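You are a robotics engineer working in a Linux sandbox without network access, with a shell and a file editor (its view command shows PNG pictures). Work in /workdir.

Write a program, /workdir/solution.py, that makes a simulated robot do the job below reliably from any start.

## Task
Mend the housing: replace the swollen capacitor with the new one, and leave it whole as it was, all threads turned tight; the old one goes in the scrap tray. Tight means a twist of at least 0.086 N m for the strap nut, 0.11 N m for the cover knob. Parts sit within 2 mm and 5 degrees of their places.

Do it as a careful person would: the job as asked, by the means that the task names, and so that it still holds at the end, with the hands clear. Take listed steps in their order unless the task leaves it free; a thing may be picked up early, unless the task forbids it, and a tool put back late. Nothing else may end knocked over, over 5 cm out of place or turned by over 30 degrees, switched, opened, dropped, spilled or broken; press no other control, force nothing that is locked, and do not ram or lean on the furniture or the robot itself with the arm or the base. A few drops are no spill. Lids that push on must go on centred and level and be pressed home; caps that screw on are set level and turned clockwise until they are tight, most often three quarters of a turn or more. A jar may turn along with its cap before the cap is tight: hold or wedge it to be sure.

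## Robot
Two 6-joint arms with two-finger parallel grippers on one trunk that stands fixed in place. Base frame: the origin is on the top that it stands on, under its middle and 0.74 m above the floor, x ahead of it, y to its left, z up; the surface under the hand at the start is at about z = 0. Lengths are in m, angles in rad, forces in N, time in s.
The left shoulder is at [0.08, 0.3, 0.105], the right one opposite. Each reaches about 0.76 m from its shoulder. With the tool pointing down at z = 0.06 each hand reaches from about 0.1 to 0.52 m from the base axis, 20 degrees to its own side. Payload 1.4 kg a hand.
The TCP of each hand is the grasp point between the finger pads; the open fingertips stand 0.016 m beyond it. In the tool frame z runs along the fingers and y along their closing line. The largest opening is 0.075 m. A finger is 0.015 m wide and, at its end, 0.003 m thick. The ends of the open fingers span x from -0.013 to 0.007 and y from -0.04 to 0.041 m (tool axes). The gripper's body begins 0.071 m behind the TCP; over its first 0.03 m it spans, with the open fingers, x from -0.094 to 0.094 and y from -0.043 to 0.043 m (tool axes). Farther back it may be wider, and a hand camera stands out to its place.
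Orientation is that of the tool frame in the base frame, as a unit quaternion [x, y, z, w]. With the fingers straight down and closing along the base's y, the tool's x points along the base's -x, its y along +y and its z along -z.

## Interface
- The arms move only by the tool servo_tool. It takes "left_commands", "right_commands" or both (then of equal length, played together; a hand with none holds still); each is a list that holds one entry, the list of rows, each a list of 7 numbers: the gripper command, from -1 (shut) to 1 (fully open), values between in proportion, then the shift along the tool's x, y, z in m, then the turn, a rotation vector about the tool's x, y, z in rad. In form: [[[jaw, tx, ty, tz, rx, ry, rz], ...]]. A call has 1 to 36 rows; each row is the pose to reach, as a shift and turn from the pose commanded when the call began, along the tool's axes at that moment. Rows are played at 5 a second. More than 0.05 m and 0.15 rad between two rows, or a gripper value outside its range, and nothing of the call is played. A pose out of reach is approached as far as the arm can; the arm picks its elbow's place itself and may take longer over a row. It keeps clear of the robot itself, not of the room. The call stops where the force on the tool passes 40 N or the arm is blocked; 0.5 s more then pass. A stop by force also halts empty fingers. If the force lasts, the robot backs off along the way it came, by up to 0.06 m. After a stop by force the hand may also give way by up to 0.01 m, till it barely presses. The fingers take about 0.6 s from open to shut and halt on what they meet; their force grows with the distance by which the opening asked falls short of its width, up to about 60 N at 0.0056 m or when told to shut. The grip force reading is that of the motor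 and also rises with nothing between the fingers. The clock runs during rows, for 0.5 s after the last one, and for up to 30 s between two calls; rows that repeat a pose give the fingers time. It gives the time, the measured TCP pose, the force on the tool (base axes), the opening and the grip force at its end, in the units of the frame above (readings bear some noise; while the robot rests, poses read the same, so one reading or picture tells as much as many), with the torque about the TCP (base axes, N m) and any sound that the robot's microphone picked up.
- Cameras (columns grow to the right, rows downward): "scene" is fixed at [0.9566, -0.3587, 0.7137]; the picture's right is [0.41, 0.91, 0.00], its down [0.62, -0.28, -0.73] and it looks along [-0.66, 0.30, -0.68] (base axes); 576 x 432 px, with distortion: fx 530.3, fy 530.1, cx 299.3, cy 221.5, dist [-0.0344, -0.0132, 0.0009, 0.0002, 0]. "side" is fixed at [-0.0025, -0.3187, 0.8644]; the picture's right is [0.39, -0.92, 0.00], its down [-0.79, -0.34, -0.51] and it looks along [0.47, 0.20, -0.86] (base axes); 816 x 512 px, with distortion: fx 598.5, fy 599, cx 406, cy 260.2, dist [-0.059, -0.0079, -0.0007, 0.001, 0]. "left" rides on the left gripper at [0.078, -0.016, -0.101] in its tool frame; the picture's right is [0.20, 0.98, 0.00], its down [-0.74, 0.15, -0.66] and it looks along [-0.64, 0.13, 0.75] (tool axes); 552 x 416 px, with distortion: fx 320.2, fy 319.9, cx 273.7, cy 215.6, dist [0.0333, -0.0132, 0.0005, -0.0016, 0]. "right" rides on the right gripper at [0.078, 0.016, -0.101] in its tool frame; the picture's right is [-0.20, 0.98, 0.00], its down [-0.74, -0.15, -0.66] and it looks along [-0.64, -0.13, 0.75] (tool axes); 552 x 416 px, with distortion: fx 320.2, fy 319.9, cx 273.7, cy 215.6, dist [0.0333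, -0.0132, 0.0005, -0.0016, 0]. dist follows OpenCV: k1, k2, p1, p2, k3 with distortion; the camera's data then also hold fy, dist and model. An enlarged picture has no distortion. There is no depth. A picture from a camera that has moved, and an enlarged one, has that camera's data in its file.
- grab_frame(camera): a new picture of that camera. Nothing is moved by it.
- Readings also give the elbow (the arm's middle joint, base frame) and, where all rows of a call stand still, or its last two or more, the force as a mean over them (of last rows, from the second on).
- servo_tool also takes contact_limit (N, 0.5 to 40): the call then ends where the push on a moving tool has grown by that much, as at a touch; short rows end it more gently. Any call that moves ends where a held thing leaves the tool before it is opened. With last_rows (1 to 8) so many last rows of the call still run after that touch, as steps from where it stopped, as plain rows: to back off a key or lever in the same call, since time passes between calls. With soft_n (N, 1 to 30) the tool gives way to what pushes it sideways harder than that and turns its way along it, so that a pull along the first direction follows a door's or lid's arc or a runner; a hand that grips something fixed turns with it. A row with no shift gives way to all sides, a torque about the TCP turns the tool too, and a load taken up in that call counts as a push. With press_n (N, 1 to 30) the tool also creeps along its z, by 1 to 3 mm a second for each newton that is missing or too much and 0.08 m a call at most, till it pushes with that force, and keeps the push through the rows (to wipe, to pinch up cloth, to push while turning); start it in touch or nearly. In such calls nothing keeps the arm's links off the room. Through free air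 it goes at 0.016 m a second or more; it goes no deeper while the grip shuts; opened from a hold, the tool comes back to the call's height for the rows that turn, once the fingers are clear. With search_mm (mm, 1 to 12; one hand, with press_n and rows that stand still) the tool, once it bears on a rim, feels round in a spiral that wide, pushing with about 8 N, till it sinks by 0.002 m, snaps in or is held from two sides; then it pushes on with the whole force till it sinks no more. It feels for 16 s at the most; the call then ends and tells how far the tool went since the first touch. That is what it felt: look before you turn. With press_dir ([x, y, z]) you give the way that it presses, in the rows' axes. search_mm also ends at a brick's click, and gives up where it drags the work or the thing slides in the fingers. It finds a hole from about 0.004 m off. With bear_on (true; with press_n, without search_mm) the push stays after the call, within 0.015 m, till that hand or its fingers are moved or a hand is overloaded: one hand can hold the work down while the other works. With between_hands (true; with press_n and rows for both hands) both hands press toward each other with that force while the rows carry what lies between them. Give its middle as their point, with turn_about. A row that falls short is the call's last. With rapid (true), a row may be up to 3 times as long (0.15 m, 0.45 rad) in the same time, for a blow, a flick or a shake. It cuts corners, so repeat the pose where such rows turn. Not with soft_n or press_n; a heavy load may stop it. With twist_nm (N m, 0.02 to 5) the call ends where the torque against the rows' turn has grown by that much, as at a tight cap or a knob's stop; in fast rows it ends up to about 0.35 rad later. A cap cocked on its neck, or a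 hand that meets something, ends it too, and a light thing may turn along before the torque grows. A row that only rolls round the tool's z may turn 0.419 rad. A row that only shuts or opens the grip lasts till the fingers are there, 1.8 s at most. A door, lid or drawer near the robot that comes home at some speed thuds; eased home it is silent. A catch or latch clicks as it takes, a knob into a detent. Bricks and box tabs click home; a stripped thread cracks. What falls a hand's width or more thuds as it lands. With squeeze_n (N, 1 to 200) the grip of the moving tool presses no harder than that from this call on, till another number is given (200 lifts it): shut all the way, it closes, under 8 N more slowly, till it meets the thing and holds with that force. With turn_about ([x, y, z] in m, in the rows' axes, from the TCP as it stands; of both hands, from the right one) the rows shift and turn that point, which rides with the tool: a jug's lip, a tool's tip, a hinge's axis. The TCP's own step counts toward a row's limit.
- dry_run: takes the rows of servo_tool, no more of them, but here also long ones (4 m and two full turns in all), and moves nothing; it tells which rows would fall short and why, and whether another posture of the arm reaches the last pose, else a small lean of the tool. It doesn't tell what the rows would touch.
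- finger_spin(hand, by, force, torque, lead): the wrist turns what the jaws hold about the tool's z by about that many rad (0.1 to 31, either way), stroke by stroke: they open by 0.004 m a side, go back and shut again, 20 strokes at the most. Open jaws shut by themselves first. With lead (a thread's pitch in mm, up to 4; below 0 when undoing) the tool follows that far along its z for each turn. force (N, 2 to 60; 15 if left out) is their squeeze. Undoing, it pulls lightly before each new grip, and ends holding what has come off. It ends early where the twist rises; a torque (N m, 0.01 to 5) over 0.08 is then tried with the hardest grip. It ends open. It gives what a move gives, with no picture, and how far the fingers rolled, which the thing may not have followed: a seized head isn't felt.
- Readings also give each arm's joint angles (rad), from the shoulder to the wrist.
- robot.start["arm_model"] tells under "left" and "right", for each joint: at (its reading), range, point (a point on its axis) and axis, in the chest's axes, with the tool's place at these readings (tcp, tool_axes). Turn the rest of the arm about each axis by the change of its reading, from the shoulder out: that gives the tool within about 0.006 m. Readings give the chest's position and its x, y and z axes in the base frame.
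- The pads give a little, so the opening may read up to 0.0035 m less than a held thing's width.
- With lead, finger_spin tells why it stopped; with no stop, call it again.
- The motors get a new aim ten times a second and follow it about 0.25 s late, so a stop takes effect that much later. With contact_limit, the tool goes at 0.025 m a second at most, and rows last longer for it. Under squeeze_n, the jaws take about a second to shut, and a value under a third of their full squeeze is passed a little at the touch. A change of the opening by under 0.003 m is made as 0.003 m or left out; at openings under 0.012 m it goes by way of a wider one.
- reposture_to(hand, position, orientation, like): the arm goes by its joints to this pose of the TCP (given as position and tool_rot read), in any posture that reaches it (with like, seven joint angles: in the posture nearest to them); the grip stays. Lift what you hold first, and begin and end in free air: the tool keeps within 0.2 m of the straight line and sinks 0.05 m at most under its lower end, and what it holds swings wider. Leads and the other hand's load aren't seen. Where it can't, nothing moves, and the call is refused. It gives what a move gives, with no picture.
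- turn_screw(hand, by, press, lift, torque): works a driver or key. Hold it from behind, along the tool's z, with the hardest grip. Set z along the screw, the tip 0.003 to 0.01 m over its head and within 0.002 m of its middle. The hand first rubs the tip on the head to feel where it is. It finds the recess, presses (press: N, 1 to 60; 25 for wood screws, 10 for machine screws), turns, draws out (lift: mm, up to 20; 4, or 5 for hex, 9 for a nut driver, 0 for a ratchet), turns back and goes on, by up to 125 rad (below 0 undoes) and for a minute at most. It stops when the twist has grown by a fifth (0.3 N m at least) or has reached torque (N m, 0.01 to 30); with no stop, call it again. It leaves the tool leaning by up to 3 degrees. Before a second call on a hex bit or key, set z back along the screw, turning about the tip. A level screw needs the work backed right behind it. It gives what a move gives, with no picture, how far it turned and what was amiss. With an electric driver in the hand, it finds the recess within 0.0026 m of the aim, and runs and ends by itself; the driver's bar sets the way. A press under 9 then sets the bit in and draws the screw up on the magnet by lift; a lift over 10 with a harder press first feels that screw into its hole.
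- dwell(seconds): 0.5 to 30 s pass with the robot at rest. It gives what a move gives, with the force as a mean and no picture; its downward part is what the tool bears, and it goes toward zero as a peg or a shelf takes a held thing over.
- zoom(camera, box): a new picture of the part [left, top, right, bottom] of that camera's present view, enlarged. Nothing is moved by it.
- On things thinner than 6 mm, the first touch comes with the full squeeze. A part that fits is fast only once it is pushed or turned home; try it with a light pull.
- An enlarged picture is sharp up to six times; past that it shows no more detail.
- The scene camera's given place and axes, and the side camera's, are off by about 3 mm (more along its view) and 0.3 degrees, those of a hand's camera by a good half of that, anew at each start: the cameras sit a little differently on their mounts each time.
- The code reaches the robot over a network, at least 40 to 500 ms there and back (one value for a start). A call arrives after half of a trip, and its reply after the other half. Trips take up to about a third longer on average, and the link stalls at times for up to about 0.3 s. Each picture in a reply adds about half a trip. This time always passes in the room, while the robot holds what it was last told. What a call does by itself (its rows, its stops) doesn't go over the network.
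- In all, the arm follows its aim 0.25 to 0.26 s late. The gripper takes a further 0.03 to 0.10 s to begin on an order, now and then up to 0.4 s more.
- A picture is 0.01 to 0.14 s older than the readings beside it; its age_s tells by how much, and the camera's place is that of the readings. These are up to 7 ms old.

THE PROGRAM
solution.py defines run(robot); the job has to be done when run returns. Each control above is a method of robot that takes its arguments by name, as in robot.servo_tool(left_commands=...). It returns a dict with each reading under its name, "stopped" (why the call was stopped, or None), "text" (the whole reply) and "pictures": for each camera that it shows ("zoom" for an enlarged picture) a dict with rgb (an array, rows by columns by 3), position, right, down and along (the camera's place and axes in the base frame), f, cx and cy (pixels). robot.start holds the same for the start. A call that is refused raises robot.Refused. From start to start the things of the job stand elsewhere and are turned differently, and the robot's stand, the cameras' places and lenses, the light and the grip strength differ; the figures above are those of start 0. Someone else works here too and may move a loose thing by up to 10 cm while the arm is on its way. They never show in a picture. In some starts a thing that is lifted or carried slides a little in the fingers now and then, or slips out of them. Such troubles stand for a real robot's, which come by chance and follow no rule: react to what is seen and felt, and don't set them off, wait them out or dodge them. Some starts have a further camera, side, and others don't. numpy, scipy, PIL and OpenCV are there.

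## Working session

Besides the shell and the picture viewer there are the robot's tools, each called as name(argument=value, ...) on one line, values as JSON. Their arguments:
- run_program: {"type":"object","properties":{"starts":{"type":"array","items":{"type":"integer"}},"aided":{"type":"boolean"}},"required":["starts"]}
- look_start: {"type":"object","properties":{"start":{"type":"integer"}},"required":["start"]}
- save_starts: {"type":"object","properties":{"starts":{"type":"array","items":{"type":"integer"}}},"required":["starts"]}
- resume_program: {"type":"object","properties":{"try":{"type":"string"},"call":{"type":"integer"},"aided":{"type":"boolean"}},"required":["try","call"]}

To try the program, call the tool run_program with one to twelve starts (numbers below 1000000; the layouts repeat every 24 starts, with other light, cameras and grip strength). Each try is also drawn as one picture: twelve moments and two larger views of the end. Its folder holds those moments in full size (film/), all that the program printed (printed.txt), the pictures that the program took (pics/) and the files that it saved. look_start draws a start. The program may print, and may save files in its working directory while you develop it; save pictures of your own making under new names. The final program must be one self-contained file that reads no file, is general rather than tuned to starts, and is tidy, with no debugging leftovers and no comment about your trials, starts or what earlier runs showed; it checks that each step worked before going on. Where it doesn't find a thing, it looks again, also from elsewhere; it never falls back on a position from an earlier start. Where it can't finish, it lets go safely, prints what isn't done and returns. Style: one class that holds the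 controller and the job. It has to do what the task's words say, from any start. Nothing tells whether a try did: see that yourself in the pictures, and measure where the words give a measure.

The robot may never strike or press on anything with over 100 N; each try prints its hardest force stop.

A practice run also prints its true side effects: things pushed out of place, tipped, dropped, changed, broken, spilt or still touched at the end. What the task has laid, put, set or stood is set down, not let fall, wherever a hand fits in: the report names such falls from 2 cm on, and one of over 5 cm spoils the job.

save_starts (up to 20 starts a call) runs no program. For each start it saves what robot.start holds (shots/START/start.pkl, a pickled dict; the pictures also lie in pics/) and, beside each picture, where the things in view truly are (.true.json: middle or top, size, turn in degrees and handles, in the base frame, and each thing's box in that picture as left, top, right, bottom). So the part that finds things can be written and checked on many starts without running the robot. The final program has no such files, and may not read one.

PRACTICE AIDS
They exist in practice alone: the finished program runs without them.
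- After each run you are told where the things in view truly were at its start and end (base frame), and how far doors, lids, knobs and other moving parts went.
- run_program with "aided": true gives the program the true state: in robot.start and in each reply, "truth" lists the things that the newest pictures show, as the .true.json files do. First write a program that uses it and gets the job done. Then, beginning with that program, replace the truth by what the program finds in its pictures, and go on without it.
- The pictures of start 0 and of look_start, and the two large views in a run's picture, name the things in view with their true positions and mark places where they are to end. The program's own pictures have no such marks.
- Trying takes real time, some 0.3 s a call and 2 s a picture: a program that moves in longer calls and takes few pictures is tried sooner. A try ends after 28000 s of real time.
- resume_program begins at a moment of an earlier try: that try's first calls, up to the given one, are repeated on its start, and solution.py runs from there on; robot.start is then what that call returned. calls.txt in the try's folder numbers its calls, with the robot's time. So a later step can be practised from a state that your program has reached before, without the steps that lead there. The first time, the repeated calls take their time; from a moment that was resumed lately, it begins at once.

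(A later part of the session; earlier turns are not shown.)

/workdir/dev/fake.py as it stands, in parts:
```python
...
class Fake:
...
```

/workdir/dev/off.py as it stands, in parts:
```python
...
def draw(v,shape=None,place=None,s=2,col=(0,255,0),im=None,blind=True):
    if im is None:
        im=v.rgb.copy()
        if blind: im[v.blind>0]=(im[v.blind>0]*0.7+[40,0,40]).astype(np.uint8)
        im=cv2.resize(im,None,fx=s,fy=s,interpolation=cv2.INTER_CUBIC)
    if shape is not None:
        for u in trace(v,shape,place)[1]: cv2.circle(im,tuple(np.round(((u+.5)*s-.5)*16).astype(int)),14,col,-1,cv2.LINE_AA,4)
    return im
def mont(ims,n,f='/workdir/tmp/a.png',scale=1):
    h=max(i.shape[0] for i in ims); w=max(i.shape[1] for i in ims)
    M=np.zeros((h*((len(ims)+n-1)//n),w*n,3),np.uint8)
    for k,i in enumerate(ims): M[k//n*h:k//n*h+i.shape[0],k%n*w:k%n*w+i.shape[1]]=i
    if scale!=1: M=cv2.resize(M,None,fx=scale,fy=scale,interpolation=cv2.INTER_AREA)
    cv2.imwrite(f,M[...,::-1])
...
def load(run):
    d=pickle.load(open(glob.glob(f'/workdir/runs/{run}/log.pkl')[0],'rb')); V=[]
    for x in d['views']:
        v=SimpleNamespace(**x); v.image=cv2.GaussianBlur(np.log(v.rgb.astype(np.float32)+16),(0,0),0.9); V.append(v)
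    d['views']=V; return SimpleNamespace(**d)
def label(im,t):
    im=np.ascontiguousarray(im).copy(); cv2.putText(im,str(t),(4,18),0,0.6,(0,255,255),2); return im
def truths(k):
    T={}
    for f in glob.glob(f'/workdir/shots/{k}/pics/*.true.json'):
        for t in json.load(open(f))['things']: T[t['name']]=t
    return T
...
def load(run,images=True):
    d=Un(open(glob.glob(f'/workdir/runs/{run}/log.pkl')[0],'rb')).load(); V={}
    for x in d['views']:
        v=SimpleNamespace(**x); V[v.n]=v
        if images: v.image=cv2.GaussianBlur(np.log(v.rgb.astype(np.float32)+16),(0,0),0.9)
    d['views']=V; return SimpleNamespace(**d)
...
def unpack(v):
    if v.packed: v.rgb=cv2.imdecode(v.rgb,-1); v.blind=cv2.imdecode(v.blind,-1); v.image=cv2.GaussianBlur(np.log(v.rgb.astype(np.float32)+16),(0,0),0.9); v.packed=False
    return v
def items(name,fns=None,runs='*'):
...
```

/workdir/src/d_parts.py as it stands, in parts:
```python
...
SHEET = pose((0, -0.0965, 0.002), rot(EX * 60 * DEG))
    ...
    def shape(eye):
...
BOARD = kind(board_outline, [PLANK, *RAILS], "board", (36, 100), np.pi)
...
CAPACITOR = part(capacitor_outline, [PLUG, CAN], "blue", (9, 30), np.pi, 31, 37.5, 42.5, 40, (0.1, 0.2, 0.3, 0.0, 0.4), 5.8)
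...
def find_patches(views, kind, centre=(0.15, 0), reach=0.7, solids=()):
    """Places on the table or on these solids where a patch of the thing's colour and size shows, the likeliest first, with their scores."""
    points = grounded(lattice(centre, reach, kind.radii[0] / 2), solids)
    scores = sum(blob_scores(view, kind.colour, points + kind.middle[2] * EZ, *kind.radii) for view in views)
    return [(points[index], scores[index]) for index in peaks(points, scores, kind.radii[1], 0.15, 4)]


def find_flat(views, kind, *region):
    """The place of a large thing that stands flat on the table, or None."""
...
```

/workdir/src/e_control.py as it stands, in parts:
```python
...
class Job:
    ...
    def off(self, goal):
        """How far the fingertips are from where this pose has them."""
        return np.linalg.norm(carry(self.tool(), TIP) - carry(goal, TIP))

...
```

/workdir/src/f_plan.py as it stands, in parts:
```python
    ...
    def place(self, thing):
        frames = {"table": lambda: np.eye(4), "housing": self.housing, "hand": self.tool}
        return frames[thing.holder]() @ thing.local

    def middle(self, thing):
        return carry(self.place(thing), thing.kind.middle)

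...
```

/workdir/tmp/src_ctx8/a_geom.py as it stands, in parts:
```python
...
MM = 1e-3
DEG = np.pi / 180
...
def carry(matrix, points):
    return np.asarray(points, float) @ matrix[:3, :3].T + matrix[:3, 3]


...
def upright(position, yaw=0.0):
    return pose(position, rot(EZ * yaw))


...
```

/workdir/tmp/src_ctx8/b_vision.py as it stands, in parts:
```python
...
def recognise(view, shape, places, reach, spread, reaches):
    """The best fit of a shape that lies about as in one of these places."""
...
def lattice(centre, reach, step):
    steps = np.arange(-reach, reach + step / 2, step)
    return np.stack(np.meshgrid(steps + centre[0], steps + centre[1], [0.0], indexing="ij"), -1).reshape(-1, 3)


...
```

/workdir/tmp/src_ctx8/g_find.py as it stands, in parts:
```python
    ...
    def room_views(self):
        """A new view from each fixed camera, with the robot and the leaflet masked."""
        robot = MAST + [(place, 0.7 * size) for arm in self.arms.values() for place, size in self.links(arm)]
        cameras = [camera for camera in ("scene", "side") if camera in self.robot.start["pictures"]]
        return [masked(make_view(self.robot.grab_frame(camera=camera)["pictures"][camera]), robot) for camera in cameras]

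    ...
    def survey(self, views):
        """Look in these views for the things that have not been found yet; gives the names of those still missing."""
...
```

```bash
cd /workdir; for r in 038_start80 038_start116 038_start99; do echo $r; grep -n -m1 -B9 -A6 -E "Mishap the (knob|cover) is not where" runs/$r/trace.txt | sed -e 's/  */ /g' | cut -c1-170; done; grep -m1 -B6 -A6 "new capacitor is not where" runs/038_start99/trace.txt | sed -e 's/  */ /g' | cut -c1-170; cat tmp/s.py
```

```text
038_start80
299-518 913 press -1 -> -0.3 off [-0.4 0.4] F [-0.1 -0.1 0.3] close
300-519 914 press 3 -> -0.6 off [-0.4 0.4] F [ 0.8 -0.5 2.7] close
301-519 914 release cover housing [ 0. 0. 16.] tilt 0
302-523 917 sight_housing housing d[ 0.1 -0. 0. ] r[ 0. 0. -0.1] sup 0.96 n105 v77 err[-3. 1. -1.] mis 13
303-524 917 sight_seated h -0.3 tilt 0.2 cover d[ 0.1 -0. -0. ] r[ 0. 0. -0.1] sup 0.88 n189 v78 err[-3. 1. -0.]
304-524 917 == STEP 15 fit the knob real 607
305-524 917 range lean 0.22 span 3.70
306-527 921 sight knob d[ 0.2 -0.2 -0.4] r[ 0. 0. -0.] sup 0.87 n30 v79 err[-2. 0. 1.]
307-529 922 sight False knob d[0. 0. 0.] r[0. 0. 0.] sup 0.00 n0 v80 err[-2. 0. 1.]
308:529 922 !! Mishap the knob is not where it was @ put_on>fetch>pick
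309-535 926 make_out knob d[-0.6 1.1 0.6] r[0. 0. 0.] sup 0.85 n74 v83 err[-2. 2. 2.]
310-535 926 spot knob d[-0.6 1.1 0.6] r[0. 0. 0.] err[-2. 2. 2.]
311-535 926 range lean 0.22 span 3.70
312-538 930 sight knob d[ 1. -1.1 -0.1] r[0. 0. 0.] sup 0.93 n28 v84 err[-1. 0. 2.]
313-540 932 sight False knob d[0. 0. 0.] r[0. 0. 0.] sup 0.00 n0 v85 err[-1. 0. 2.]
314-540 932 !! Mishap the knob is not where it was @ put_on>fetch>pick
038_start116
307-527 1154 spot False knob d[0. 0. 0.] r[0. 0. 0.] err[ 1. -2. 1.]
308-532 1159 make_out False knob d[0. 0. 0.] r[0. 0. 0.] sup 0.58 n74 v84 err[ 1. -2. 1.]
309-532 1159 spot False knob d[0. 0. 0.] r[0. 0. 0.] err[ 1. -2. 1.]
310-535 1167 spot False knob d[0. 0. 0.] r[0. 0. 0.] err[ 1. -2. 1.]
311-537 1171 spot False knob d[0. 0. 0.] r[0. 0. 0.] err[ 1. -2. 1.]
312-543 1177 make_out knob d[-1.6 -2.3 0.6] r[-0.5 -0.4 -0.2] sup 0.67 n72 v90 err[-1. -4. 2.]
313-543 1177 spot knob d[-1.6 -2.3 0.6] r[-0.5 -0.4 -0.2] err[-1. -4. 2.]
314-543 1177 range lean 0.22 span 3.33
315-546 1184 sight False knob d[0. 0. 0.] r[0. 0. 0.] sup 0.00 n0 v91 err[-1. -4. 2.]
316:546 1184 !! Mishap the knob is not where it was @ put_on>fetch>pick
317-551 1189 make_out False knob d[0. 0. 0.] r[0. 0. 0.] sup 0.59 n74 v93 err[-1. -4. 2.]
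318-551 1189 spot False knob d[0. 0. 0.] r[0. 0. 0.] err[-1. -4. 2.]
319-556 1194 make_out False knob d[0. 0. 0.] r[0. 0. 0.] sup 0.62 n74 v95 err[-1. -4. 2.]
320-556 1194 spot False knob d[0. 0. 0.] r[0. 0. 0.] err[-1. -4. 2.]
321-560 1198 make_out knob d[-0.8 2.2 -2.3] r[0. 0. 0.1] sup 0.83 n73 v98 err[-1. -2. -1.]
322-560 1198 spot knob d[-0.8 2.2 -2.3] r[0. 0. 0.1] err[-1. -2. -1.]
038_start99
299-539 1011 stroke -0.30 pull 0 raised 0.3 d[ 0. 0.2 -1.8] gap 15.8 Tz -0.03 STOP
300-540 1012 back 0.32 pull 0 raised 0.3 d[-0.8 1.1 -1. ] gap 23.8 Tz -0.07 
301-543 1016 stroke -0.11 pull 0 raised 0.3 d[ 0.2 -0.5 -1.3] gap 16.6 Tz 0.07 
302-544 1017 stroke -0.12 pull 0 raised 0.3 d[-0. -0.9 -1.1] gap 15.8 Tz 0.02 
303-545 1018 stroke -0.10 pull 0 raised 0.3 d[ 0.3 -0.7 -1. ] gap 15.8 Tz 0.23 
304-548 1021 sight_housing housing d[-0. 0. 0.] r[ 0. 0. -0.] sup 0.94 n236 v77 err[ 1. -0. -1.] mis 1
305-549 1021 sight_seated h 0.5 tilt 0.1 nut 1 d[-0. -0. -0.] r[ 0. 0. -0.] sup 0.92 n96 v78 err[ 1. -0. -0.]
306-549 1021 == STEP 14 fit the cover real 659
307-552 1028 sight False cover d[0. 0. 0.] r[0. 0. 0.] sup 0.31 n205 v79 err[ 3. -6. -0.] tilt 0/5
308:552 1028 !! Mishap the cover is not where it was @ put_on>fetch>pick
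309-555 1031 spot False cover d[0. 0. 0.] r[0. 0. 0.] sup 1.00 n0 v80 err[ 3. -6. -0.] tilt 0/5
310-559 1034 spot False cover d[0. 0. 0.] r[0. 0. 0.] sup 1.00 n0 v81 err[ 3. -6. -0.] tilt 0/5
311-561 1036 spot False cover d[0. 0. 0.] r[0. 0. 0.] sup 0.51 n91 v82 err[ 3. -6. -0.] tilt 0/5
312-565 1040 spot cover d[-5.3 4.6 1.4] r[ 0. 0. -0.] sup 0.72 n192 v83 err[-2. -1. 1.] tilt 0/5
313-568 1044 sight False cover d[0. 0. 0.] r[0. 0. 0.] sup 0.38 n204 v84 err[-2. -1. 1.] tilt 0/5
314-568 1044 !! Mishap the cover is not where it was @ put_on>fetch>pick
10 18 sight_housing housing d[-0.6 0.1 0. ] r[0. 0. 0.1] sup 0.98 n133 v4 err[-2. 0. -1.] mis 0
12 22 sight_housing housing d[ 0.3 -0.1 0. ] r[ 0. 0. -0.] sup 0.95 n130 v5 err[-2. 0. -1.] mis 0
12 22 == STEP 3 stand the new capacitor ready real 19
18 28 make_out new capacitor d[22.6 12.9 13.1] r[ 62.9 -66.5 -52.3] sup 0.92 n134 v7 err[-1. 1. -2.] tilt 87/90
18 28 spot new capacitor d[22.6 12.9 13.1] r[ 62.9 -66.5 -52.3] err[-1. 1. -2.] tilt 87/90
21 34 sight False new capacitor d[0. 0. 0.] r[0. 0. 0.] sup 0.29 n117 v8 err[-82. -20. 4.] tilt 87/90
21 34 !! Mishap the new capacitor is not where it was @ prepare>stand_up>pick
30 45 make_out new capacitor d[81.4 18.4 -4.1] r[14.6 0.6 -9.9] sup 0.99 n130 v11 err[-0. 1. -0.] tilt 88/90
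30 45 spot new capacitor d[81.4 18.4 -4.1] r[14.6 0.6 -9.9] err[-0. 1. -0.] tilt 88/90
33 52 sight new capacitor d[ 0.2 -0. 1.1] r[-1.5 -1.6 -0.3] sup 1.00 n102 v12 err[-0. 1. 0.] tilt 90/90
35 53 sight new capacitor d[-0.8 -0.2 0.3] r[ 0. -0.2 -0.1] sup 1.00 n102 v13 err[-1. 1. 0.] tilt 90/90
39 58 grasp new capacitor lean 49 r 172
40 60 gap 37.4/37.5
exec(open('/workdir/dev/off.py').read())
ims=[]; r=None
for k in sys.argv[3:]:
    if '_start' in k: r=glob.glob(f'/workdir/runs/{k}')[0]; tag=k.split('start')[1]; continue
    f=glob.glob(f'{r}/v{int(k):03d}.jpg' if k.isdigit() else f'{r}/{k}')
    if not f: print('none',k); continue
    im=cv2.imread(f[0])[...,::-1]; ims.append(label(cv2.resize(im,(552,int(552*im.shape[0]/im.shape[1])),interpolation=cv2.INTER_AREA),tag+':'+k))
mont(ims,int(sys.argv[1]),scale=float(sys.argv[2]))
```

```bash
cd /workdir && python3 tmp/s.py 4 0.7 038_start80 79 80 83 038_start116 84 90 91 038_start99 79 82 83 84; grep -B12 -A3 -E "release (cover) table" runs/038_start99/trace.txt | sed -e 's/  */ /g' | cut -c1-150;  grep -A22 "STEP 15" runs/038_start116/trace.txt | head -8 | cut -c1-150; grep -B6 "release knob table" runs/038_start116/trace.txt runs/038_start80/trace.txt | cut -c1-170
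```

```text
117 213 stroke 2.95 pull 6 raised 7.1 d[-0.6 -1.2 6.4] gap 24.5 Tz -0.03 
121 222 sight_held knob d[ 1.3 0.1 -2.1] r[-0. -1.1 0. ] sup 0.94 n33 v23
123 225 press 4 -> 0.7 off [-2.8 -0. ] F [ 0.8 -0.3 8.1] <genexpr>
123 225 release knob table [307.1 236.8 0.9] tilt 0
126 229 == STEP 5 take the cover off real 153
126 229 reach_into
129 234 sight_housing housing d[-0.3 0. 0. ] r[ 0. 0. -0.] sup 0.98 n101 v24 err[-2. 0. -1.] mis 1
132 238 press 0 -> -0.9 off [-0.8 0.1] F [1. 1. 1.4] reach_into
134 239 grasp cover lean 17 r 370
135 241 gap 25.6/28.0
139 248 sight_held cover d[-0.7 -0. 0.4] r[ 0.1 0.1 -0.1] sup 0.92 n130 v25
141 251 press 4 -> 4.5 off [ 4.7 -2.7] F [ 0.2 -0.4 7.8] <genexpr>
141 251 release cover table [287.1 110.2 4.9] tilt 0
147 258 sight_housing housing d[-0.4 0.3 0. ] r[ -0. -0. -173.7] sup 0.88 n422 v26 err[-2. 0. -1.] mis 5
149 263 sight_housing housing d[-0.1 -0. 0. ] r[0. 0. 0.3] sup 0.89 n396 v27 err[-3. 0. -1.] mis 1
151 268 sight_housing housing d[ 0.2 -0.5 0. ] r[ 0. 0. -0.1] sup 0.91 n452 v28 err[-2. -0. -1.] mis 2
518 1144 == STEP 15 fit the knob real 739
522 1149   make_out False knob d[0. 0. 0.] r[0. 0. 0.] sup 0.58 n74 v80 err[ 1. -2.  1.]
522 1149   spot False knob d[0. 0. 0.] r[0. 0. 0.] err[ 1. -2.  1.]
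527 1154   make_out False knob d[0. 0. 0.] r[0. 0. 0.] sup 0.58 n73 v82 err[ 1. -2.  1.]
527 1154   spot False knob d[0. 0. 0.] r[0. 0. 0.] err[ 1. -2.  1.]
532 1159   make_out False knob d[0. 0. 0.] r[0. 0. 0.] sup 0.58 n74 v84 err[ 1. -2.  1.]
532 1159   spot False knob d[0. 0. 0.] r[0. 0. 0.] err[ 1. -2.  1.]
535 1167   spot False knob d[0. 0. 0.] r[0. 0. 0.] err[ 1. -2.  1.]
runs/038_start116/trace.txt-102 246   back -3.33 pull 0 raised 6.6 d[ 0.5 -0.1  0.8] gap 34.3 Tz 0.03 
runs/038_start116/trace.txt-104 252   stroke 3.32 pull 6 raised 6.6 d[-3.   2.   1.2] gap 23.8 Tz -0.06 
runs/038_start116/trace.txt-105 256   back -3.32 pull 0 raised 7.3 d[-0.2 -0.5  0.6] gap 33.9 Tz 0.01 
runs/038_start116/trace.txt-106 261   stroke 3.32 pull 6 raised 7.3 d[-1.7  0.8  4.8] gap 24.2 Tz -0.01 
runs/038_start116/trace.txt-110 269   sight_held False knob d[0. 0. 0.] r[0. 0. 0.] sup 0.55 n33 v22
runs/038_start116/trace.txt-112 274   press 4 -> 1.1 off [-2.9  3.3] F [-0.1 -0.2  6.5] <genexpr>
runs/038_start116/trace.txt:112 274  release knob table [252.  -26.6   1.1] tilt 1
--
runs/038_start80/trace.txt-100 188   sight_housing  housing d[ 0.  -0.1  0. ] r[ 0.   0.  -0.1] sup 0.93 n112 v20 err[-4.  1. -1.] mis 2
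runs/038_start80/trace.txt-101 193   stroke 3.69 pull 6 raised 6.6 d[-0.8  1.   1.2] gap 23.8 Tz -0.01 
runs/038_start80/trace.txt-102 197   back -3.69 pull 0 raised 7.4 d[ 1.1 -1.1  0.5] gap 34.0 Tz 0.02 
runs/038_start80/trace.txt-104 202   stroke 3.69 pull 6 raised 7.4 d[-0.2  0.6  4.5] gap 23.8 Tz 0.01 
runs/038_start80/trace.txt-108 210   sight_held  knob d[-0.9  0.1 -2.2] r[-0. -2.  0.] sup 0.81 n31 v21
runs/038_start80/trace.txt-111 213   press 4 -> 1.6 off [-0.8  0.5] F [0.2 0.1 4.7] <genexpr>
runs/038_start80/trace.txt:111 213  release knob table [204.2 -49.4   1.6] tilt 0
```

View /workdir/tmp/a.png

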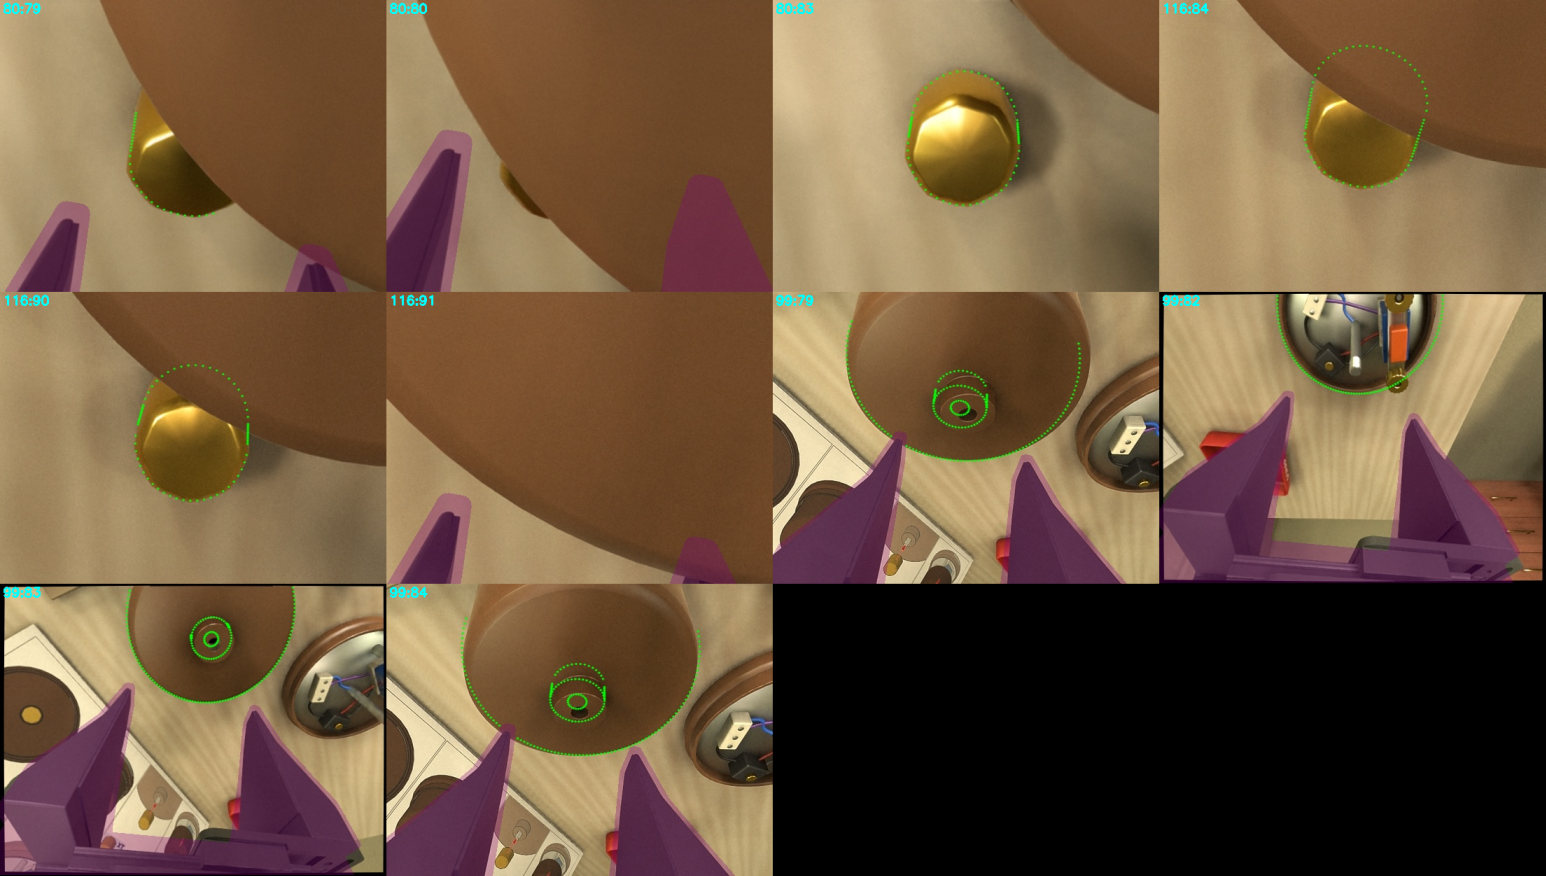

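```bash
cd /workdir && awk '/STEP 3 /{f=1} /STEP 4 /{f=0} f' runs/038_start116/trace.txt | sed -e 's/  */ /g' | cut -c1-150; for s in 73 98 108 80 116; do echo $s; awk '/STEP 14 /{f=1} /STEP 15 /{f=0} f' runs/038_start$s/trace.txt | grep -E "press|sight_held|!!|seated|gap" | sed -e 's/  */ /g' -e 's/^[0-9]* [0-9]* //' -e 's/ F \[.*//' | cut -c1-90 | tr '\n' ';' | sed -e 's/press //g'; echo; done
```

```text
13 28 == STEP 3 stand the new capacitor ready real 19
18 42 sight_flat board d[12.4 6.9 0. ] r[ 0. 0. -1.9] sup 0.84 n96 v6 err[8. 4. 0.]
19 42 make_out new capacitor d[ 39.7 -11.3 22.2] r[-80.1 -44.1 46.9] sup 0.99 n136 v7 err[7. 6. 2.] tilt 88/90
19 42 spot new capacitor d[ 39.7 -11.3 22.2] r[-80.1 -44.1 46.9] err[7. 6. 2.] tilt 88/90
22 50 sight new capacitor d[-1.2 2. -1.4] r[-1. -1.2 -0.6] sup 0.98 n123 v8 err[ 6. 8. -0.] tilt 90/90
24 53 sight new capacitor d[-0.5 -0.3 -0.2] r[-0.6 0.6 -0.7] sup 0.98 n123 v9 err[ 6. 8. -0.] tilt 89/90
28 58 grasp new capacitor lean 10 r 271
29 60 gap 37.1/37.5
31 62 sight_held new capacitor d[ 0.1 0.3 -1. ] r[ 0. 0. -0.2] sup 1.00 n57 v10
31 62 !! Mishap there is no place to leave the new capacitor @ prepare>stand_up>set_down
34 71 !! Mishap there is no place to leave the new capacitor @ prepare>stand_up>set_down
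39 93 sight_held new capacitor d[ 0.1 -0.1 0.1] r[-0. 0.4 0. ] sup 1.00 n57 v11
41 96 press 4 -> 6.3 off [-1.2 0.8] F [ 1.7 -1.2 7.1] <genexpr>
41 96 release new capacitor table [339.9 -7.2 16.3] tilt 90
45 101 sight new capacitor d[-5. 1.8 -0.2] r[-0.1 -0. -0.2] sup 1.00 n123 v12 err[ 1. -5. 6.] tilt 90/90
48 105 sight new capacitor d[ 1. -1. -0.6] r[-0.1 -1. -0.2] sup 1.00 n102 v13 err[ 2. -6. 6.] tilt 90/90
50 108 sight new capacitor d[0.5 0.1 0.2] r[-0.3 0.2 -0.1] sup 1.00 n102 v14 err[ 3. -6. 6.] tilt 90/90
52 111 grasp new capacitor lean 51 r 395
53 113 gap 37.4/37.5
55 115 sight_held new capacitor d[0.8 0. 0.3] r[-0.1 1.8 0.7] sup 1.00 n53 v15
57 122 sight_held new capacitor d[-0.8 -0.2 1. ] r[-0. -0.4 0.4] sup 1.00 n54 v16
59 126 press 4 -> 8.8 off [-1.3 -2.7] F [0.1 0.5 3.3] <genexpr>
59 126 release new capacitor table [328.3 56.2 9.2] tilt 0
63 131 sight new capacitor d[-4.2 0.9 -8.1] r[0. 0. 0.6] sup 0.92 n102 v17 err[-3. -4. 1.]
73
gap 26.5/28.0;sight_held cover d[ 0.7 0.6 -0.1] r[-0.4 1.7 0.1] sup 0.81 n137 v82;-30 -> 29.1 off [0.1 0.6];-14 -> 15.3 off [0.5 0.2];-1 -> 4.7 off [ 0.2 -0.2];-1 -> 4.8 off [ 0.6 -0.2];-1 -> 5.0 off [ 0.4 -0.2];-1 -> 4.5 off [0.5 0. ];-1 -> 5.2 off [ 0.3 -0.9];-1 -> 5.0 off [ 0.4 -0.8];-1 -> 4.8 off [ 0.6 -0.1];-1 -> 5.4 off [ 0.7 -0.6];-1 -> 4.8 off [ 0.7 -0.9];-1 -> 5.1 off [0.6 0.2];-30 -> 28.5 off [-0.9 0.7];-14 -> 22.1 off [-2. 1.];sight_held cover d[ 0.2 -0. -0.3] r[ 0. -0.1 -0. ] sup 0.69 n136 v83;-30 -> 28.4 off [-0.7 0.6];-14 -> 22.0 off [-0.8 0.4];sight_held cover d[-0.2 0.2 0.1] r[-0. -0.1 0.1] sup 0.71 n136 v84;4 -> -0.4 off [ 3.7 -0.9];!! Mishap the cover does not go onto its seat @ put_on>fit>seat;gap 25.5/28.0;sight_held cover d[-0.8 0.4 0.8] r[ 0. 0. -0.1] sup 0.69 n136 v87;-30 -> 30.0 off [1. 0.2];-14 -> 14.0 off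 [0.8 0.4];-1 -> 1.1 off [0.5 0.4];3 -> -1.4 off [0.9 0.3];sight_seated h -0.4 tilt 0.4 cover d[-0. 0. 0.] r[ 0. 0. -0.1] sup 0.86 n186 v89 err[ 0. -;
98
gap 26.0/28.0;sight_held cover d[ 0.8 -0.1 -0.8] r[-0.1 -0. 0.1] sup 0.98 n132 v84;-30 -> 26.6 off [-2.1 -0.3];-14 -> 13.4 off [-1.4 -0.4];-1 -> -0.9 off [-0.4 -0. ];3 -> -1.2 off [-0.2 -0. ];sight_seated h -0.2 tilt 0.1 cover d[ 0.1 -0.1 0. ] r[0. 0. 0.1] sup 0.92 n184 v86 err[ 0.;
108
gap 25.4/28.0;sight_held cover d[-1. 0.3 0.2] r[-0.1 0.1 0.1] sup 0.80 n130 v77;-30 -> 32.1 off [-0.2 0.8];-14 -> 13.5 off [0.3 0.3];-1 -> 0.9 off [ 0.7 -0.1];3 -> -0.6 off [ 0.2 -0.6];sight_seated h -0.3 tilt 0.1 cover d[ 0.2 -0.2 0. ] r[ 0. 0. -0.1] sup 0.91 n186 v79 err[ ;
80
gap 27.2/28.0;sight_held cover d[-0. 0.2 -0.2] r[ 0.1 0. -0.2] sup 0.80 n139 v76;-30 -> 29.6 off [0.2 0. ];-14 -> 13.9 off [-0.4 0.2];-1 -> -0.3 off [-0.4 0.4];3 -> -0.6 off [-0.4 0.4];sight_seated h -0.3 tilt 0.2 cover d[ 0.1 -0. -0. ] r[ 0. 0. -0.1] sup 0.88 n189 v78 err[-;
116
gap 25.4/28.0;sight_held cover d[-0.4 0.1 0.2] r[ 0. 0.1 -0. ] sup 0.78 n131 v76;-30 -> 26.6 off [-0.5 1.8];-14 -> 13.0 off [-0.1 0.3];-1 -> -0.7 off [0.3 0.1];3 -> -1.1 off [ 0.3 -0.7];sight_seated h -0.2 tilt 0.3 cover d[-0. 0. 0.] r[0. 0. 0.1] sup 0.89 n184 v78 err[ 2. -3.;
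```

```bash
cd /workdir && ls runs/038_start99/pics | head -8; python3 - <<'E'
exec(open('/workdir/dev/off.py').read())
ims=[]
for r in ('038_start99','038_start80'):
    fs=sorted(glob.glob(f'/workdir/runs/{r}/pics/*'))
    for f in [x for x in fs if x.endswith('.png') and ('scene' in x or 'side' in x)][:2]:
        im=cv2.imread(f)[...,::-1]; ims.append(label(cv2.resize(im,(700,int(700*im.shape[0]/im.shape[1]))),r[4:]))
mont(ims,2)
E
```

```text
000_left.json
000_left.png
000_right.json
000_right.png
000_scene.json
000_scene.png
000_side.json
000_side.png
```

View /workdir/tmp/a.png

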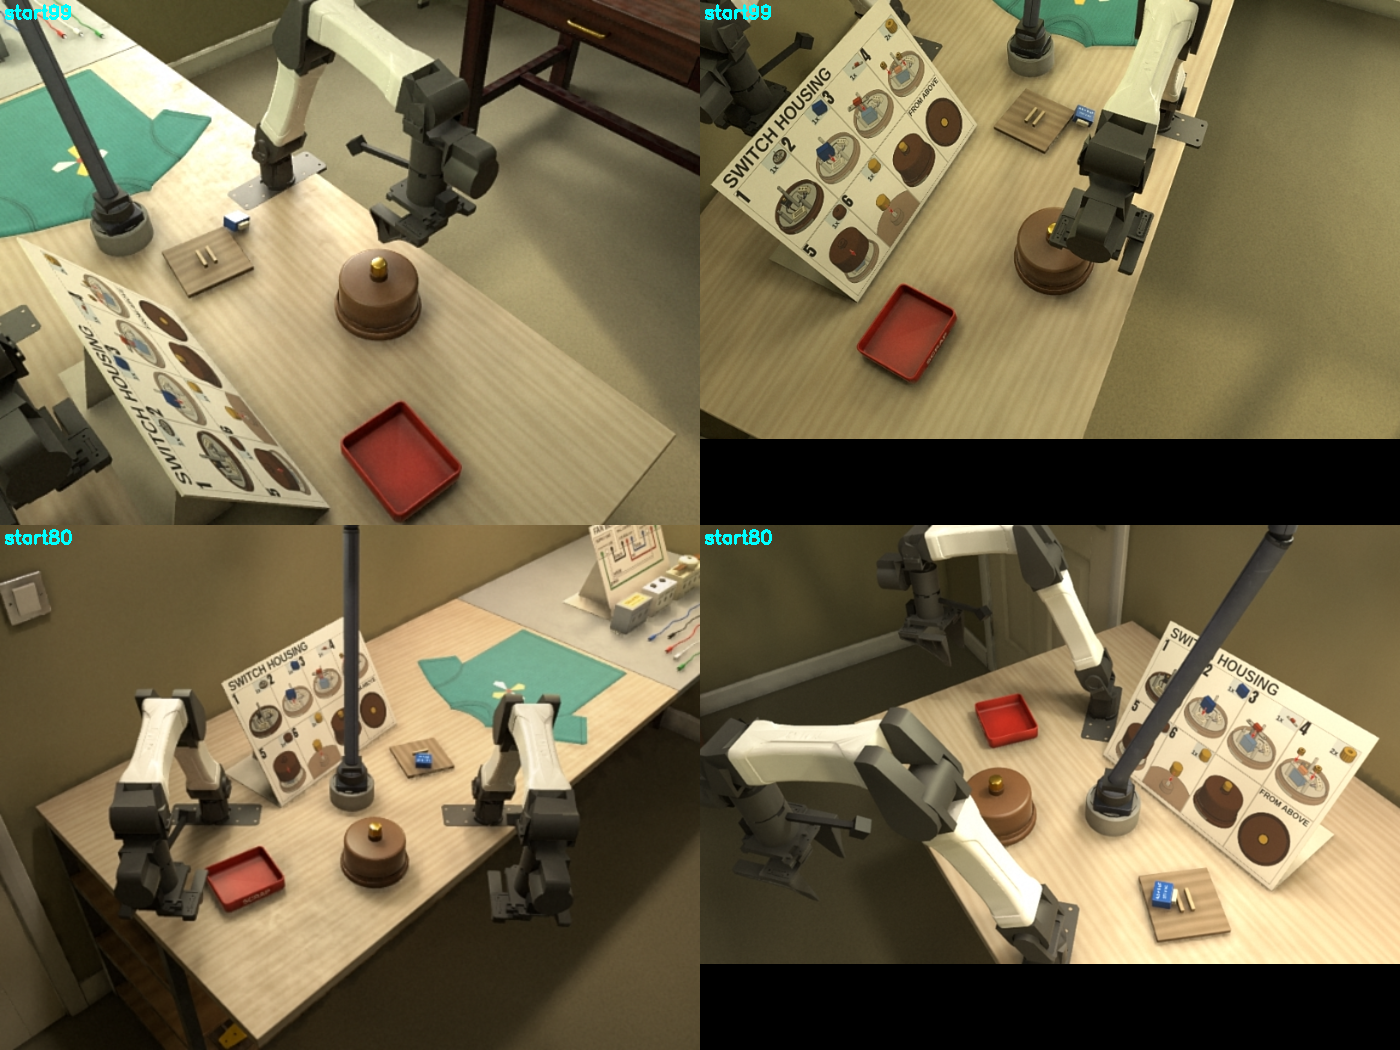

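```bash
cd /workdir && sed -n '/^def tint/,/^def /p;/^def blob_scores/,/^def /p;/^def recognise/,/^def /p;/^def scan/,/^def /p;/^def track/,/^def /p;/^def slide_shape/,/^def /p' src/b_vision.py; grep -n -A12 "^COLOURS\|^TINTS" src/b_vision.py; sed -n '60,90p' dev/off.py
```

```text
def slide_shape(view, shape, place, reach, count=12):
    """Slide a shape across the line of sight to where its outline meets the most edges; gives place and score."""
    grain = carry(inverse(view.pose), place[:3, 3])[2] / view.focal[0]
    steps = np.linspace(-1, 1, 2 * count + 1) * reach / grain
    shifts = np.stack(np.meshgrid(steps, steps), -1).reshape(-1, 2)
    scores = shift_scores(view, shape, place, shifts, max(1.0, round(0.5 * (steps[1] - steps[0]))))
    return shifted(place, view.pose[:3, :2] @ shifts[scores.argmax()] * grain), scores.max()


def track(view, shape, place, reach, spread):
def track(view, shape, place, reach, spread):
    """The best fit of a shape that lies within reach of this place."""
    reaches = np.array([2.5, 1.5, 1, 0.7]) * MM
    starts = [place] + [slide_shape(view, shape, place, share * reach)[0] for share in (1, 0.5)]
    return max((fit_shape([view], shape, start, spread, reaches, place) for start in starts), key=lambda fit: fit.support)


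def recognise(view, shape, places, reach, spread, reaches):
def recognise(view, shape, places, reach, spread, reaches):
    """The best fit of a shape that lies about as in one of these places."""
    slid = sorted((slide_shape(view, shape, place, reach, 8) + (place[2, 3],) for place in places), key=lambda entry: -entry[1])
    fits = []
    for place, _, height in slid[:6]:
        place = pose(back_project(view, project(view, place[:3, 3]), height), place[:3, :3])
        fits.append(fit_shape([view], shape, place, spread, reaches))
    return max(fits, key=lambda fit: fit.count * (fit.support - 0.6) if fit.support > 0.6 else fit.support - 0.6)


def scan(view, shape, place, reach):
def scan(view, shape, place, reach):
    """The best fit of a large round thing that stands anywhere within reach of this place."""
    places = [shifted(place, point) for point in lattice(CENTRE, reach, 0.04)]
    return recognise(view, shape, places, 0.03, np.r_[0.02, 0.02, 0.003, 1e-3, 1e-3, 1e-3], np.array([8, 5, 3, 2, 1.5]) * MM)


# Ranges of log(red / green), log(blue / green) and log brightness, all relative to the table's wood.
WOOD = np.array([0.11, -0.25])
COLOURS = {"wood": ((-0.045, 0.07), (-0.1, 0.07), (-0.38, 0.6)), "board": ((0.015, 0.1), (-0.13, -0.01), (-0.7, 0.1)),
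           "brown": ((0.1, 0.35), (-0.27, 0.06), (-1.4, 0.1)), "brass": ((-0.2, 0.5), (-3, -0.28), (-3, 1)),
           "red": ((0.38, 3), (-0.7, 0.3), (-3, 1)), "blue": ((-3, -0.1), (0.3, 3), (-3, 1)),
           "soot": ((-0.2, 0.35), (-0.3, 0.3), (-3, -0.8))}


def tint(view, colour):
def tint(view, colour):
    """Which pixels have this colour."""
    if not hasattr(view, "tones"):
        tones = np.dstack([view.image[..., ::2] - view.image[..., 1:2], view.image.mean(-1)])
        wood = tones[(np.abs(tones[..., :2] - WOOD) < (0.08, 0.1)).all(-1) & (tones[..., 2] > 4.3)]
        wood = wood[wood[:, 2] >= np.percentile(wood[:, 2], 40)] if len(wood) > 5000 else np.array([[*WOOD, 5.1]])
        view.tones = tones - np.median(wood, axis=0)
    low, high = np.array(COLOURS[colour]).T
    return ((view.tones > low) & (view.tones < high)).all(-1).astype(np.float32)


def spot_values(view, values, points, offsets):
def blob_scores(view, colour, points, inner, outer):
    """How well a patch of this colour, between the two radii in size, fits round each point."""
    circle = np.array([level(angle)[:2] for angle in np.arange(12) * np.pi / 6])
    offsets = np.vstack([circle[::2] * 0.45 * inner, circle * inner, circle * outer])
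    values = cv2.blur(tint(view, colour), (3, 3)) - 0.15
    return spot_values(view, values, points, offsets) @ np.r_[[1 / 18] * 18, [-1 / 12] * 12]


def peaks(points, scores, apart, least, count):
260:COLOURS = {"wood": ((-0.045, 0.07), (-0.1, 0.07), (-0.38, 0.6)), "board": ((0.015, 0.1), (-0.13, -0.01), (-0.7, 0.1)),
261-           "brown": ((0.1, 0.35), (-0.27, 0.06), (-1.4, 0.1)), "brass": ((-0.2, 0.5), (-3, -0.28), (-3, 1)),
262-           "red": ((0.38, 3), (-0.7, 0.3), (-3, 1)), "blue": ((-3, -0.1), (0.3, 3), (-3, 1)),
263-           "soot": ((-0.2, 0.35), (-0.3, 0.3), (-3, -0.8))}
264-
265-
266-def tint(view, colour):
267-    """Which pixels have this colour."""
268-    if not hasattr(view, "tones"):
269-        tones = np.dstack([view.image[..., ::2] - view.image[..., 1:2], view.image.mean(-1)])
270-        wood = tones[(np.abs(tones[..., :2] - WOOD) < (0.08, 0.1)).all(-1) & (tones[..., 2] > 4.3)]
271-        wood = wood[wood[:, 2] >= np.percentile(wood[:, 2], 40)] if len(wood) > 5000 else np.array([[*WOOD, 5.1]])
272-        view.tones = tones - np.median(wood, axis=0)
    def persistent_load(s,k): return KINDS[k]
def load(run,images=True):
    d=Un(open(glob.glob(f'/workdir/runs/{run}/log.pkl')[0],'rb')).load(); V={}
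    for x in d['views']:
        v=SimpleNamespace(**x); V[v.n]=v
        if images: v.image=cv2.GaussianBlur(np.log(v.rgb.astype(np.float32)+16),(0,0),0.9)
    d['views']=V; return SimpleNamespace(**d)
def load(run,images=True):
    f=open(glob.glob(f'/workdir/runs/{run}/log.pkl')[0],'rb'); d=SimpleNamespace(views={},calls=[],sights=[])
    while True:
        try: k,x=Un(f).load()
        except Exception: break
        if k=='call': d.calls.append(x)
        elif k=='sight': d.sights.append(SimpleNamespace(**x))
        else: v=d.views[x['n']]=SimpleNamespace(**x); v.packed=True; images and unpack(v)
    return d
def unpack(v):
    if v.packed: v.rgb=cv2.imdecode(v.rgb,-1); v.blind=cv2.imdecode(v.blind,-1); v.image=cv2.GaussianBlur(np.log(v.rgb.astype(np.float32)+16),(0,0),0.9); v.packed=False
    return v
def items(name,fns=None,runs='*'):
    out=[]
    for f in sorted(glob.glob(f'/workdir/tmp/items/{name}_{runs}.pkl')):
        for d in pickle.load(open(f,'rb')):
            if fns and d['fn'] not in fns: continue
            d=SimpleNamespace(**d); v=d.view=SimpleNamespace(**d.view); v.rgb=cv2.imdecode(v.rgb,-1); v.blind=cv2.imdecode(v.blind,-1)
            v.image=cv2.GaussianBlur(np.log(v.rgb.astype(np.float32)+16),(0,0),0.9)
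            if d.fn=='sight_held': v.pose=v.tool@v.mount; d.prior=v.tool@d.prior; d.after=v.tool@d.after
            d.id=d.run[-2:]+':'+str(v.n); out.append(d)
    return out
def crop(d,r,size=640,place=None):
    v=d.view; P=d.after if place is None else place; u=project(v,P[:3,3]); h=int(r*v.focal[0]/np.linalg.norm(P[:3,3]-v.pose[:3,3])); return u,h
```

save_starts(starts=[99,100,101,102,103,104,105,106,107,109,110,111,112,113,114,115,117,118,119,120])

```text
shots/99: start.pkl, pics/000_scene.true.json, pics/000_right.true.json, pics/000_left.true.json, pics/000_side.true.json
shots/100: start.pkl, pics/000_scene.true.json, pics/000_right.true.json, pics/000_left.true.json, pics/000_side.true.json
shots/101: start.pkl, pics/000_scene.true.json, pics/000_right.true.json, pics/000_left.true.json, pics/000_side.true.json
shots/102: start.pkl, pics/000_scene.true.json, pics/000_right.true.json, pics/000_left.true.json, pics/000_side.true.json
shots/103: start.pkl, pics/000_scene.true.json, pics/000_right.true.json, pics/000_left.true.json, pics/000_side.true.json
shots/104: start.pkl, pics/000_scene.true.json, pics/000_right.true.json, pics/000_left.true.json, pics/000_side.true.json
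shots/105: start.pkl, pics/000_scene.true.json, pics/000_right.true.json, pics/000_left.true.json, pics/000_side.true.json
shots/106: start.pkl, pics/000_scene.true.json, pics/000_right.true.json, pics/000_left.true.json, pics/000_side.true.json
shots/107: start.pkl, pics/000_scene.true.json, pics/000_right.true.json, pics/000_left.true.json, pics/000_side.true.json
shots/109: start.pkl, pics/000_scene.true.json, pics/000_right.true.json, pics/000_left.true.json, pics/000_side.true.json
shots/110: start.pkl, pics/000_scene.true.json, pics/000_right.true.json, pics/000_left.true.json, pics/000_side.true.json
shots/111: start.pkl, pics/000_scene.true.json, pics/000_right.true.json, pics/000_left.true.json, pics/000_side.true.json
shots/112: start.pkl, pics/000_scene.true.json, pics/000_right.true.json, pics/000_left.true.json, pics/000_side.true.json
shots/113: start.pkl, pics/000_scene.true.json, pics/000_right.true.json, pics/000_left.true.json, pics/000_side.true.json
shots/114: start.pkl, pics/000_scene.true.json, pics/000_right.true.json, pics/000_left.true.json, pics/000_side.true.json
shots/115: start.pkl, pics/000_scene.true.json, pics/000_right.true.json, pics/000_left.true.json, pics/000_side.true.json
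shots/117: start.pkl, pics/000_scene.true.json, pics/000_right.true.json, pics/000_left.true.json, pics/000_side.true.json
shots/118: start.pkl, pics/000_scene.true.json, pics/000_right.true.json, pics/000_left.true.json, pics/000_side.true.json
shots/119: start.pkl, pics/000_scene.true.json, pics/000_right.true.json, pics/000_left.true.json, pics/000_side.true.json
shots/120: start.pkl, pics/000_scene.true.json, pics/000_right.true.json, pics/000_left.true.json, pics/000_side.true.json
```

```bash
cd /workdir && cat > tmp/sv.py <<'E'
exec(open('/workdir/dev/fake.py').read().split("if __name__")[0])
N={'housing':'brown switch housing','tray':'scrap tray','board':'spares board','new capacitor':'new capacitor','leaflet':'switch housing leaflet'}
for a in sys.argv[1:]:
    k=int(a.rstrip('n')); 
    r=Fake(k); 
    if a.endswith('n'): r.start['pictures'].pop('side',None)
    j=Job(r); T=truths(k); t0=time.time(); j.survey(j.room_views()); out=[]
    for n,tn in N.items():
        if n not in j.things: out.append(n[:3]+' MISSING'+('' if tn in T else '(hid)')); continue
        if tn not in T: out.append(n[:3]+'?'); continue
        t=j.things[n]; m=j.middle(t) if n!='leaflet' else carry(t.local@SHEET,[0,.15,0]); e=np.linalg.norm((m-T[tn]['centre'])[:2])*1e3
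        if e>(25 if n in('new capacitor','leaflet') else 12): out.append('%s %.0f'%(n[:3],e))
    print(a,len(r.start['pictures']),'%.0fs'%(time.time()-t0),out,flush=True)
E
export OMP_NUM_THREADS=1; (python3 tmp/sv.py 99 100 101 102 103 104 105 106 107 109 99n 100n 101n 102n 103n 104n 105n 106n 107n 109n > tmp/fa.txt & python3 tmp/sv.py 110 111 112 113 114 115 117 118 119 120 110n 111n 112n 113n 114n 115n 117n 118n 119n 120n > tmp/fb.txt; wait); cat tmp/fa.txt tmp/fb.txt | tr '\n' ';'
```

```text
99 4 7s ['boa MISSING'];100 4 6s [];101 4 6s [];102 4 5s [];103 4 6s [];104 4 7s ['boa?', 'lea?'];105 4 7s [];106 4 6s ['tra 14'];107 4 7s ['lea 28'];109 4 7s ['boa 85'];99n 3 2s [];100n 3 2s ['lea 26'];101n 3 2s [];102n 3 2s ['lea 30'];103n 3 2s ['lea MISSING'];104n 3 2s ['boa?', 'lea?'];105n 3 2s [];106n 3 2s ['tra 14'];107n 3 2s [];109n 3 3s [];110 4 5s ['lea 27'];111 4 7s ['lea 29'];112 4 6s [];113 4 5s [];114 4 5s [];115 4 4s [];117 4 6s ['tra 15', 'boa 13', 'lea 28'];118 4 4s [];119 4 5s ['boa 19'];120 4 5s [];110n 3 2s [];111n 3 2s ['lea 28'];112n 3 2s [];113n 3 2s ['lea 26'];114n 3 2s ['lea 29'];115n 3 1s ['hou 22', 'tra 20', 'boa MISSING', 'new MISSING'];117n 3 3s ['hou 15', 'tra 20', 'boa 13', 'lea 30'];118n 3 2s [];119n 3 3s ['boa 19', 'new 33', 'lea 26'];120n 3 2s ['lea 27'];
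```

```bash
cd /workdir && cat > tmp/q.py <<'E'
exec(open('/workdir/dev/fake.py').read().split("if __name__")[0])
import os
def find_board(views,near):
    places=[upright(p,yaw) for p in lattice(near*(1,1,0),0.1,0.05) for yaw in np.arange(0,np.pi,12*DEG)]
    fits=[]
    for view in views:
        f=recognise(view,BOARD.outline,places,0.028,np.r_[0.02, 0.02, 1e-4, 1e-3, 1e-3, 0.2], np.array([6, 4, 3, 2]) * MM)
        fits.append(f)
    return fits
for k in map(int,sys.argv[1:]):
    j=Job(Fake(k)); T=truths(k); V=j.room_views()
    if 'spares board' not in T or 'new capacitor' not in T: continue
    c=np.array(T['new capacitor']['centre']); b=np.array(T['spares board']['centre']); t0=time.time()
    F=find_board(V,c); t1=time.time()-t0
    old=find_flat(V,BOARD,c,.16)
    print(k,'d%.0f'%(np.linalg.norm((c-b)[:2])*1e3),'%.1fs'%t1,' '.join('e%.0f s%.2f n%d |'%(np.linalg.norm((f.place[:3,3]-b)[:2])*1e3,f.support,f.count) for f in F),'old',None if old is None else '%.0f'%(np.linalg.norm((old[:3,3]-b)[:2])*1e3),flush=True)
E
export OMP_NUM_THREADS=1; (python3 tmp/q.py 99 100 101 102 103 104 105 106 107 109 1 2 3 4 5 > tmp/fa.txt & python3 tmp/q.py 110 111 112 113 114 115 117 118 119 120 6 7 8 11 12 20 > tmp/fb.txt; wait); cat tmp/fa.txt tmp/fb.txt
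```

```text
99 d97 5.0s e6 s0.69 n286 | e234 s0.75 n57 | old 3
100 d49 5.7s e9 s0.97 n286 | e7 s0.80 n286 | old 9
101 d39 5.5s e6 s0.98 n286 | e0 s0.89 n286 | old 6
102 d38 5.4s e4 s0.93 n286 | e7 s0.89 n286 | old 5
103 d92 5.9s e8 s0.90 n286 | e4 s0.74 n250 | old 8
105 d37 5.6s e1 s1.00 n286 | e14 s0.85 n286 | old 1
106 d84 6.0s e7 s0.97 n286 | e2 s0.90 n286 | old 7
107 d46 5.5s e5 s0.68 n190 | e2 s0.85 n286 | old 2
109 d103 6.0s e132 s0.40 n286 | e84 s0.52 n267 | old 85
1 d44 6.5s e7 s0.89 n286 | e192 s0.60 n285 | old 7
2 d81 6.6s e4 s0.90 n286 | e3 s0.84 n242 | old 4
3 d97 6.6s e9 s0.86 n286 | e271 s0.70 n286 | old 9
4 d49 6.3s e9 s0.97 n286 | e105 s0.61 n286 | old 9
5 d39 5.6s e9 s0.90 n269 | e4 s0.82 n286 | old 9
110 d81 5.0s e8 s0.84 n240 | e4 s0.86 n286 | old 4
111 d66 5.6s e7 s0.89 n231 | e4 s0.74 n286 | old 4
112 d33 5.8s e1 s0.79 n286 | e2 s0.85 n286 | old 2
113 d77 5.2s e5 s0.84 n286 | e13 s0.80 n286 | old 5
114 d68 5.8s e7 s0.73 n286 | e9 s0.91 n286 | old 9
115 d86 5.3s e59 s0.65 n196 | e8 s0.83 n286 | old 8
117 d105 6.1s e12 s0.76 n286 | e8 s0.91 n286 | old 13
118 d47 6.1s e5 s0.84 n274 | e7 s0.87 n286 | old 7
119 d35 5.7s e20 s0.88 n286 | e155 s0.76 n34 | old 19
120 d45 6.0s e2 s0.94 n224 | e4 s0.94 n286 | old 4
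6 d38 6.2s e7 s0.86 n286 | e6 s0.88 n286 | old 6
7 d92 5.3s e7 s0.75 n286 | e2 s0.89 n238 | old 7
11 d46 6.2s e4 s0.79 n286 | e6 s0.57 n191 | old 3
12 d43 6.0s e7 s0.82 n286 | e70 s0.38 n266 | old 7
```

```bash
cd /workdir && cat > tmp/q.py <<'E'
exec(open('/workdir/dev/off.py').read())
ims=[]
for run in sorted(glob.glob('/workdir/runs/03[38]*')):
    run=run.split('/')[-1]; L=load(run,False)
    s=next((s for s in L.sights if s.fn=='make_out' and s.name=='new capacitor'),None)
    v=unpack(L.views[s.v-1]); 
    if v.focal[0]>340: v=unpack(L.views[s.v-2])
    T=v.truth; c=carry(s.after,CAPACITOR.middle); b=np.array(T['spares board']['centre']) if 'spares board' in T else np.zeros(3); t0=time.time()
    P=find_flat([v],BOARD,c,.16); t1=time.time()-t0
    places=[upright(p,yaw) for p in lattice(c*(1,1,0),0.1,0.05) for yaw in np.arange(0,np.pi/2,10*DEG)]
    f=recognise(v,BOARD.outline,places,0.028,np.r_[0.01, 0.01, 0.005, 0.02, 0.02, 0.1], np.array([6, 4, 2, 1.5]) * MM)
    print(run,None if P is None else '%.0f'%(np.linalg.norm((P[:3,3]-b)[:2])*1e3),'%.1fs'%t1,[round(float(x),2) for _,x in find_patches([v],BOARD,c,.16)],'e%.0f s%.2f n%d |'%(np.linalg.norm((f.place[:3,3]-b)[:2])*1e3,f.support,f.count),'%.1f'%(time.time()-t0))
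    ims.append(label(draw(v,BOARD.outline,f.place,1),run))
mont(ims,4,scale=.6)
E
python3 tmp/q.py
```

```text
033_start72 14 0.9s [0.72, 0.27] e11 s0.76 n240 | 2.3
033_start73 3 0.5s [0.72] e3 s0.68 n274 | 2.1
033_start77 None 0.5s [0.67] e5 s0.74 n267 | 2.1
033_start80 None 1.8s [0.6, 0.59, 0.3, 0.17] e155 s0.93 n0 | 3.3
033_start83 8 0.9s [0.73, 0.24] e11 s0.63 n174 | 2.4
033_start91 None 0.9s [0.63, 0.21] e92 s0.78 n0 | 2.3
038_start108 2 0.9s [0.76, 0.3] e2 s0.68 n199 | 2.3
038_start116 None 1.4s [0.56, 0.4, 0.34] e164 s0.52 n143 | 2.9
038_start73 3 0.6s [0.68] e2 s0.63 n273 | 2.1
038_start80 None 1.4s [0.59, 0.48, 0.39] e155 s0.98 n0 | 3.0
038_start98 None 0.8s [0.57, 0.2] e39 s0.62 n0 | 2.3
038_start99 4 1.0s [0.88, 0.29] e205 s0.63 n0 | 2.5
```

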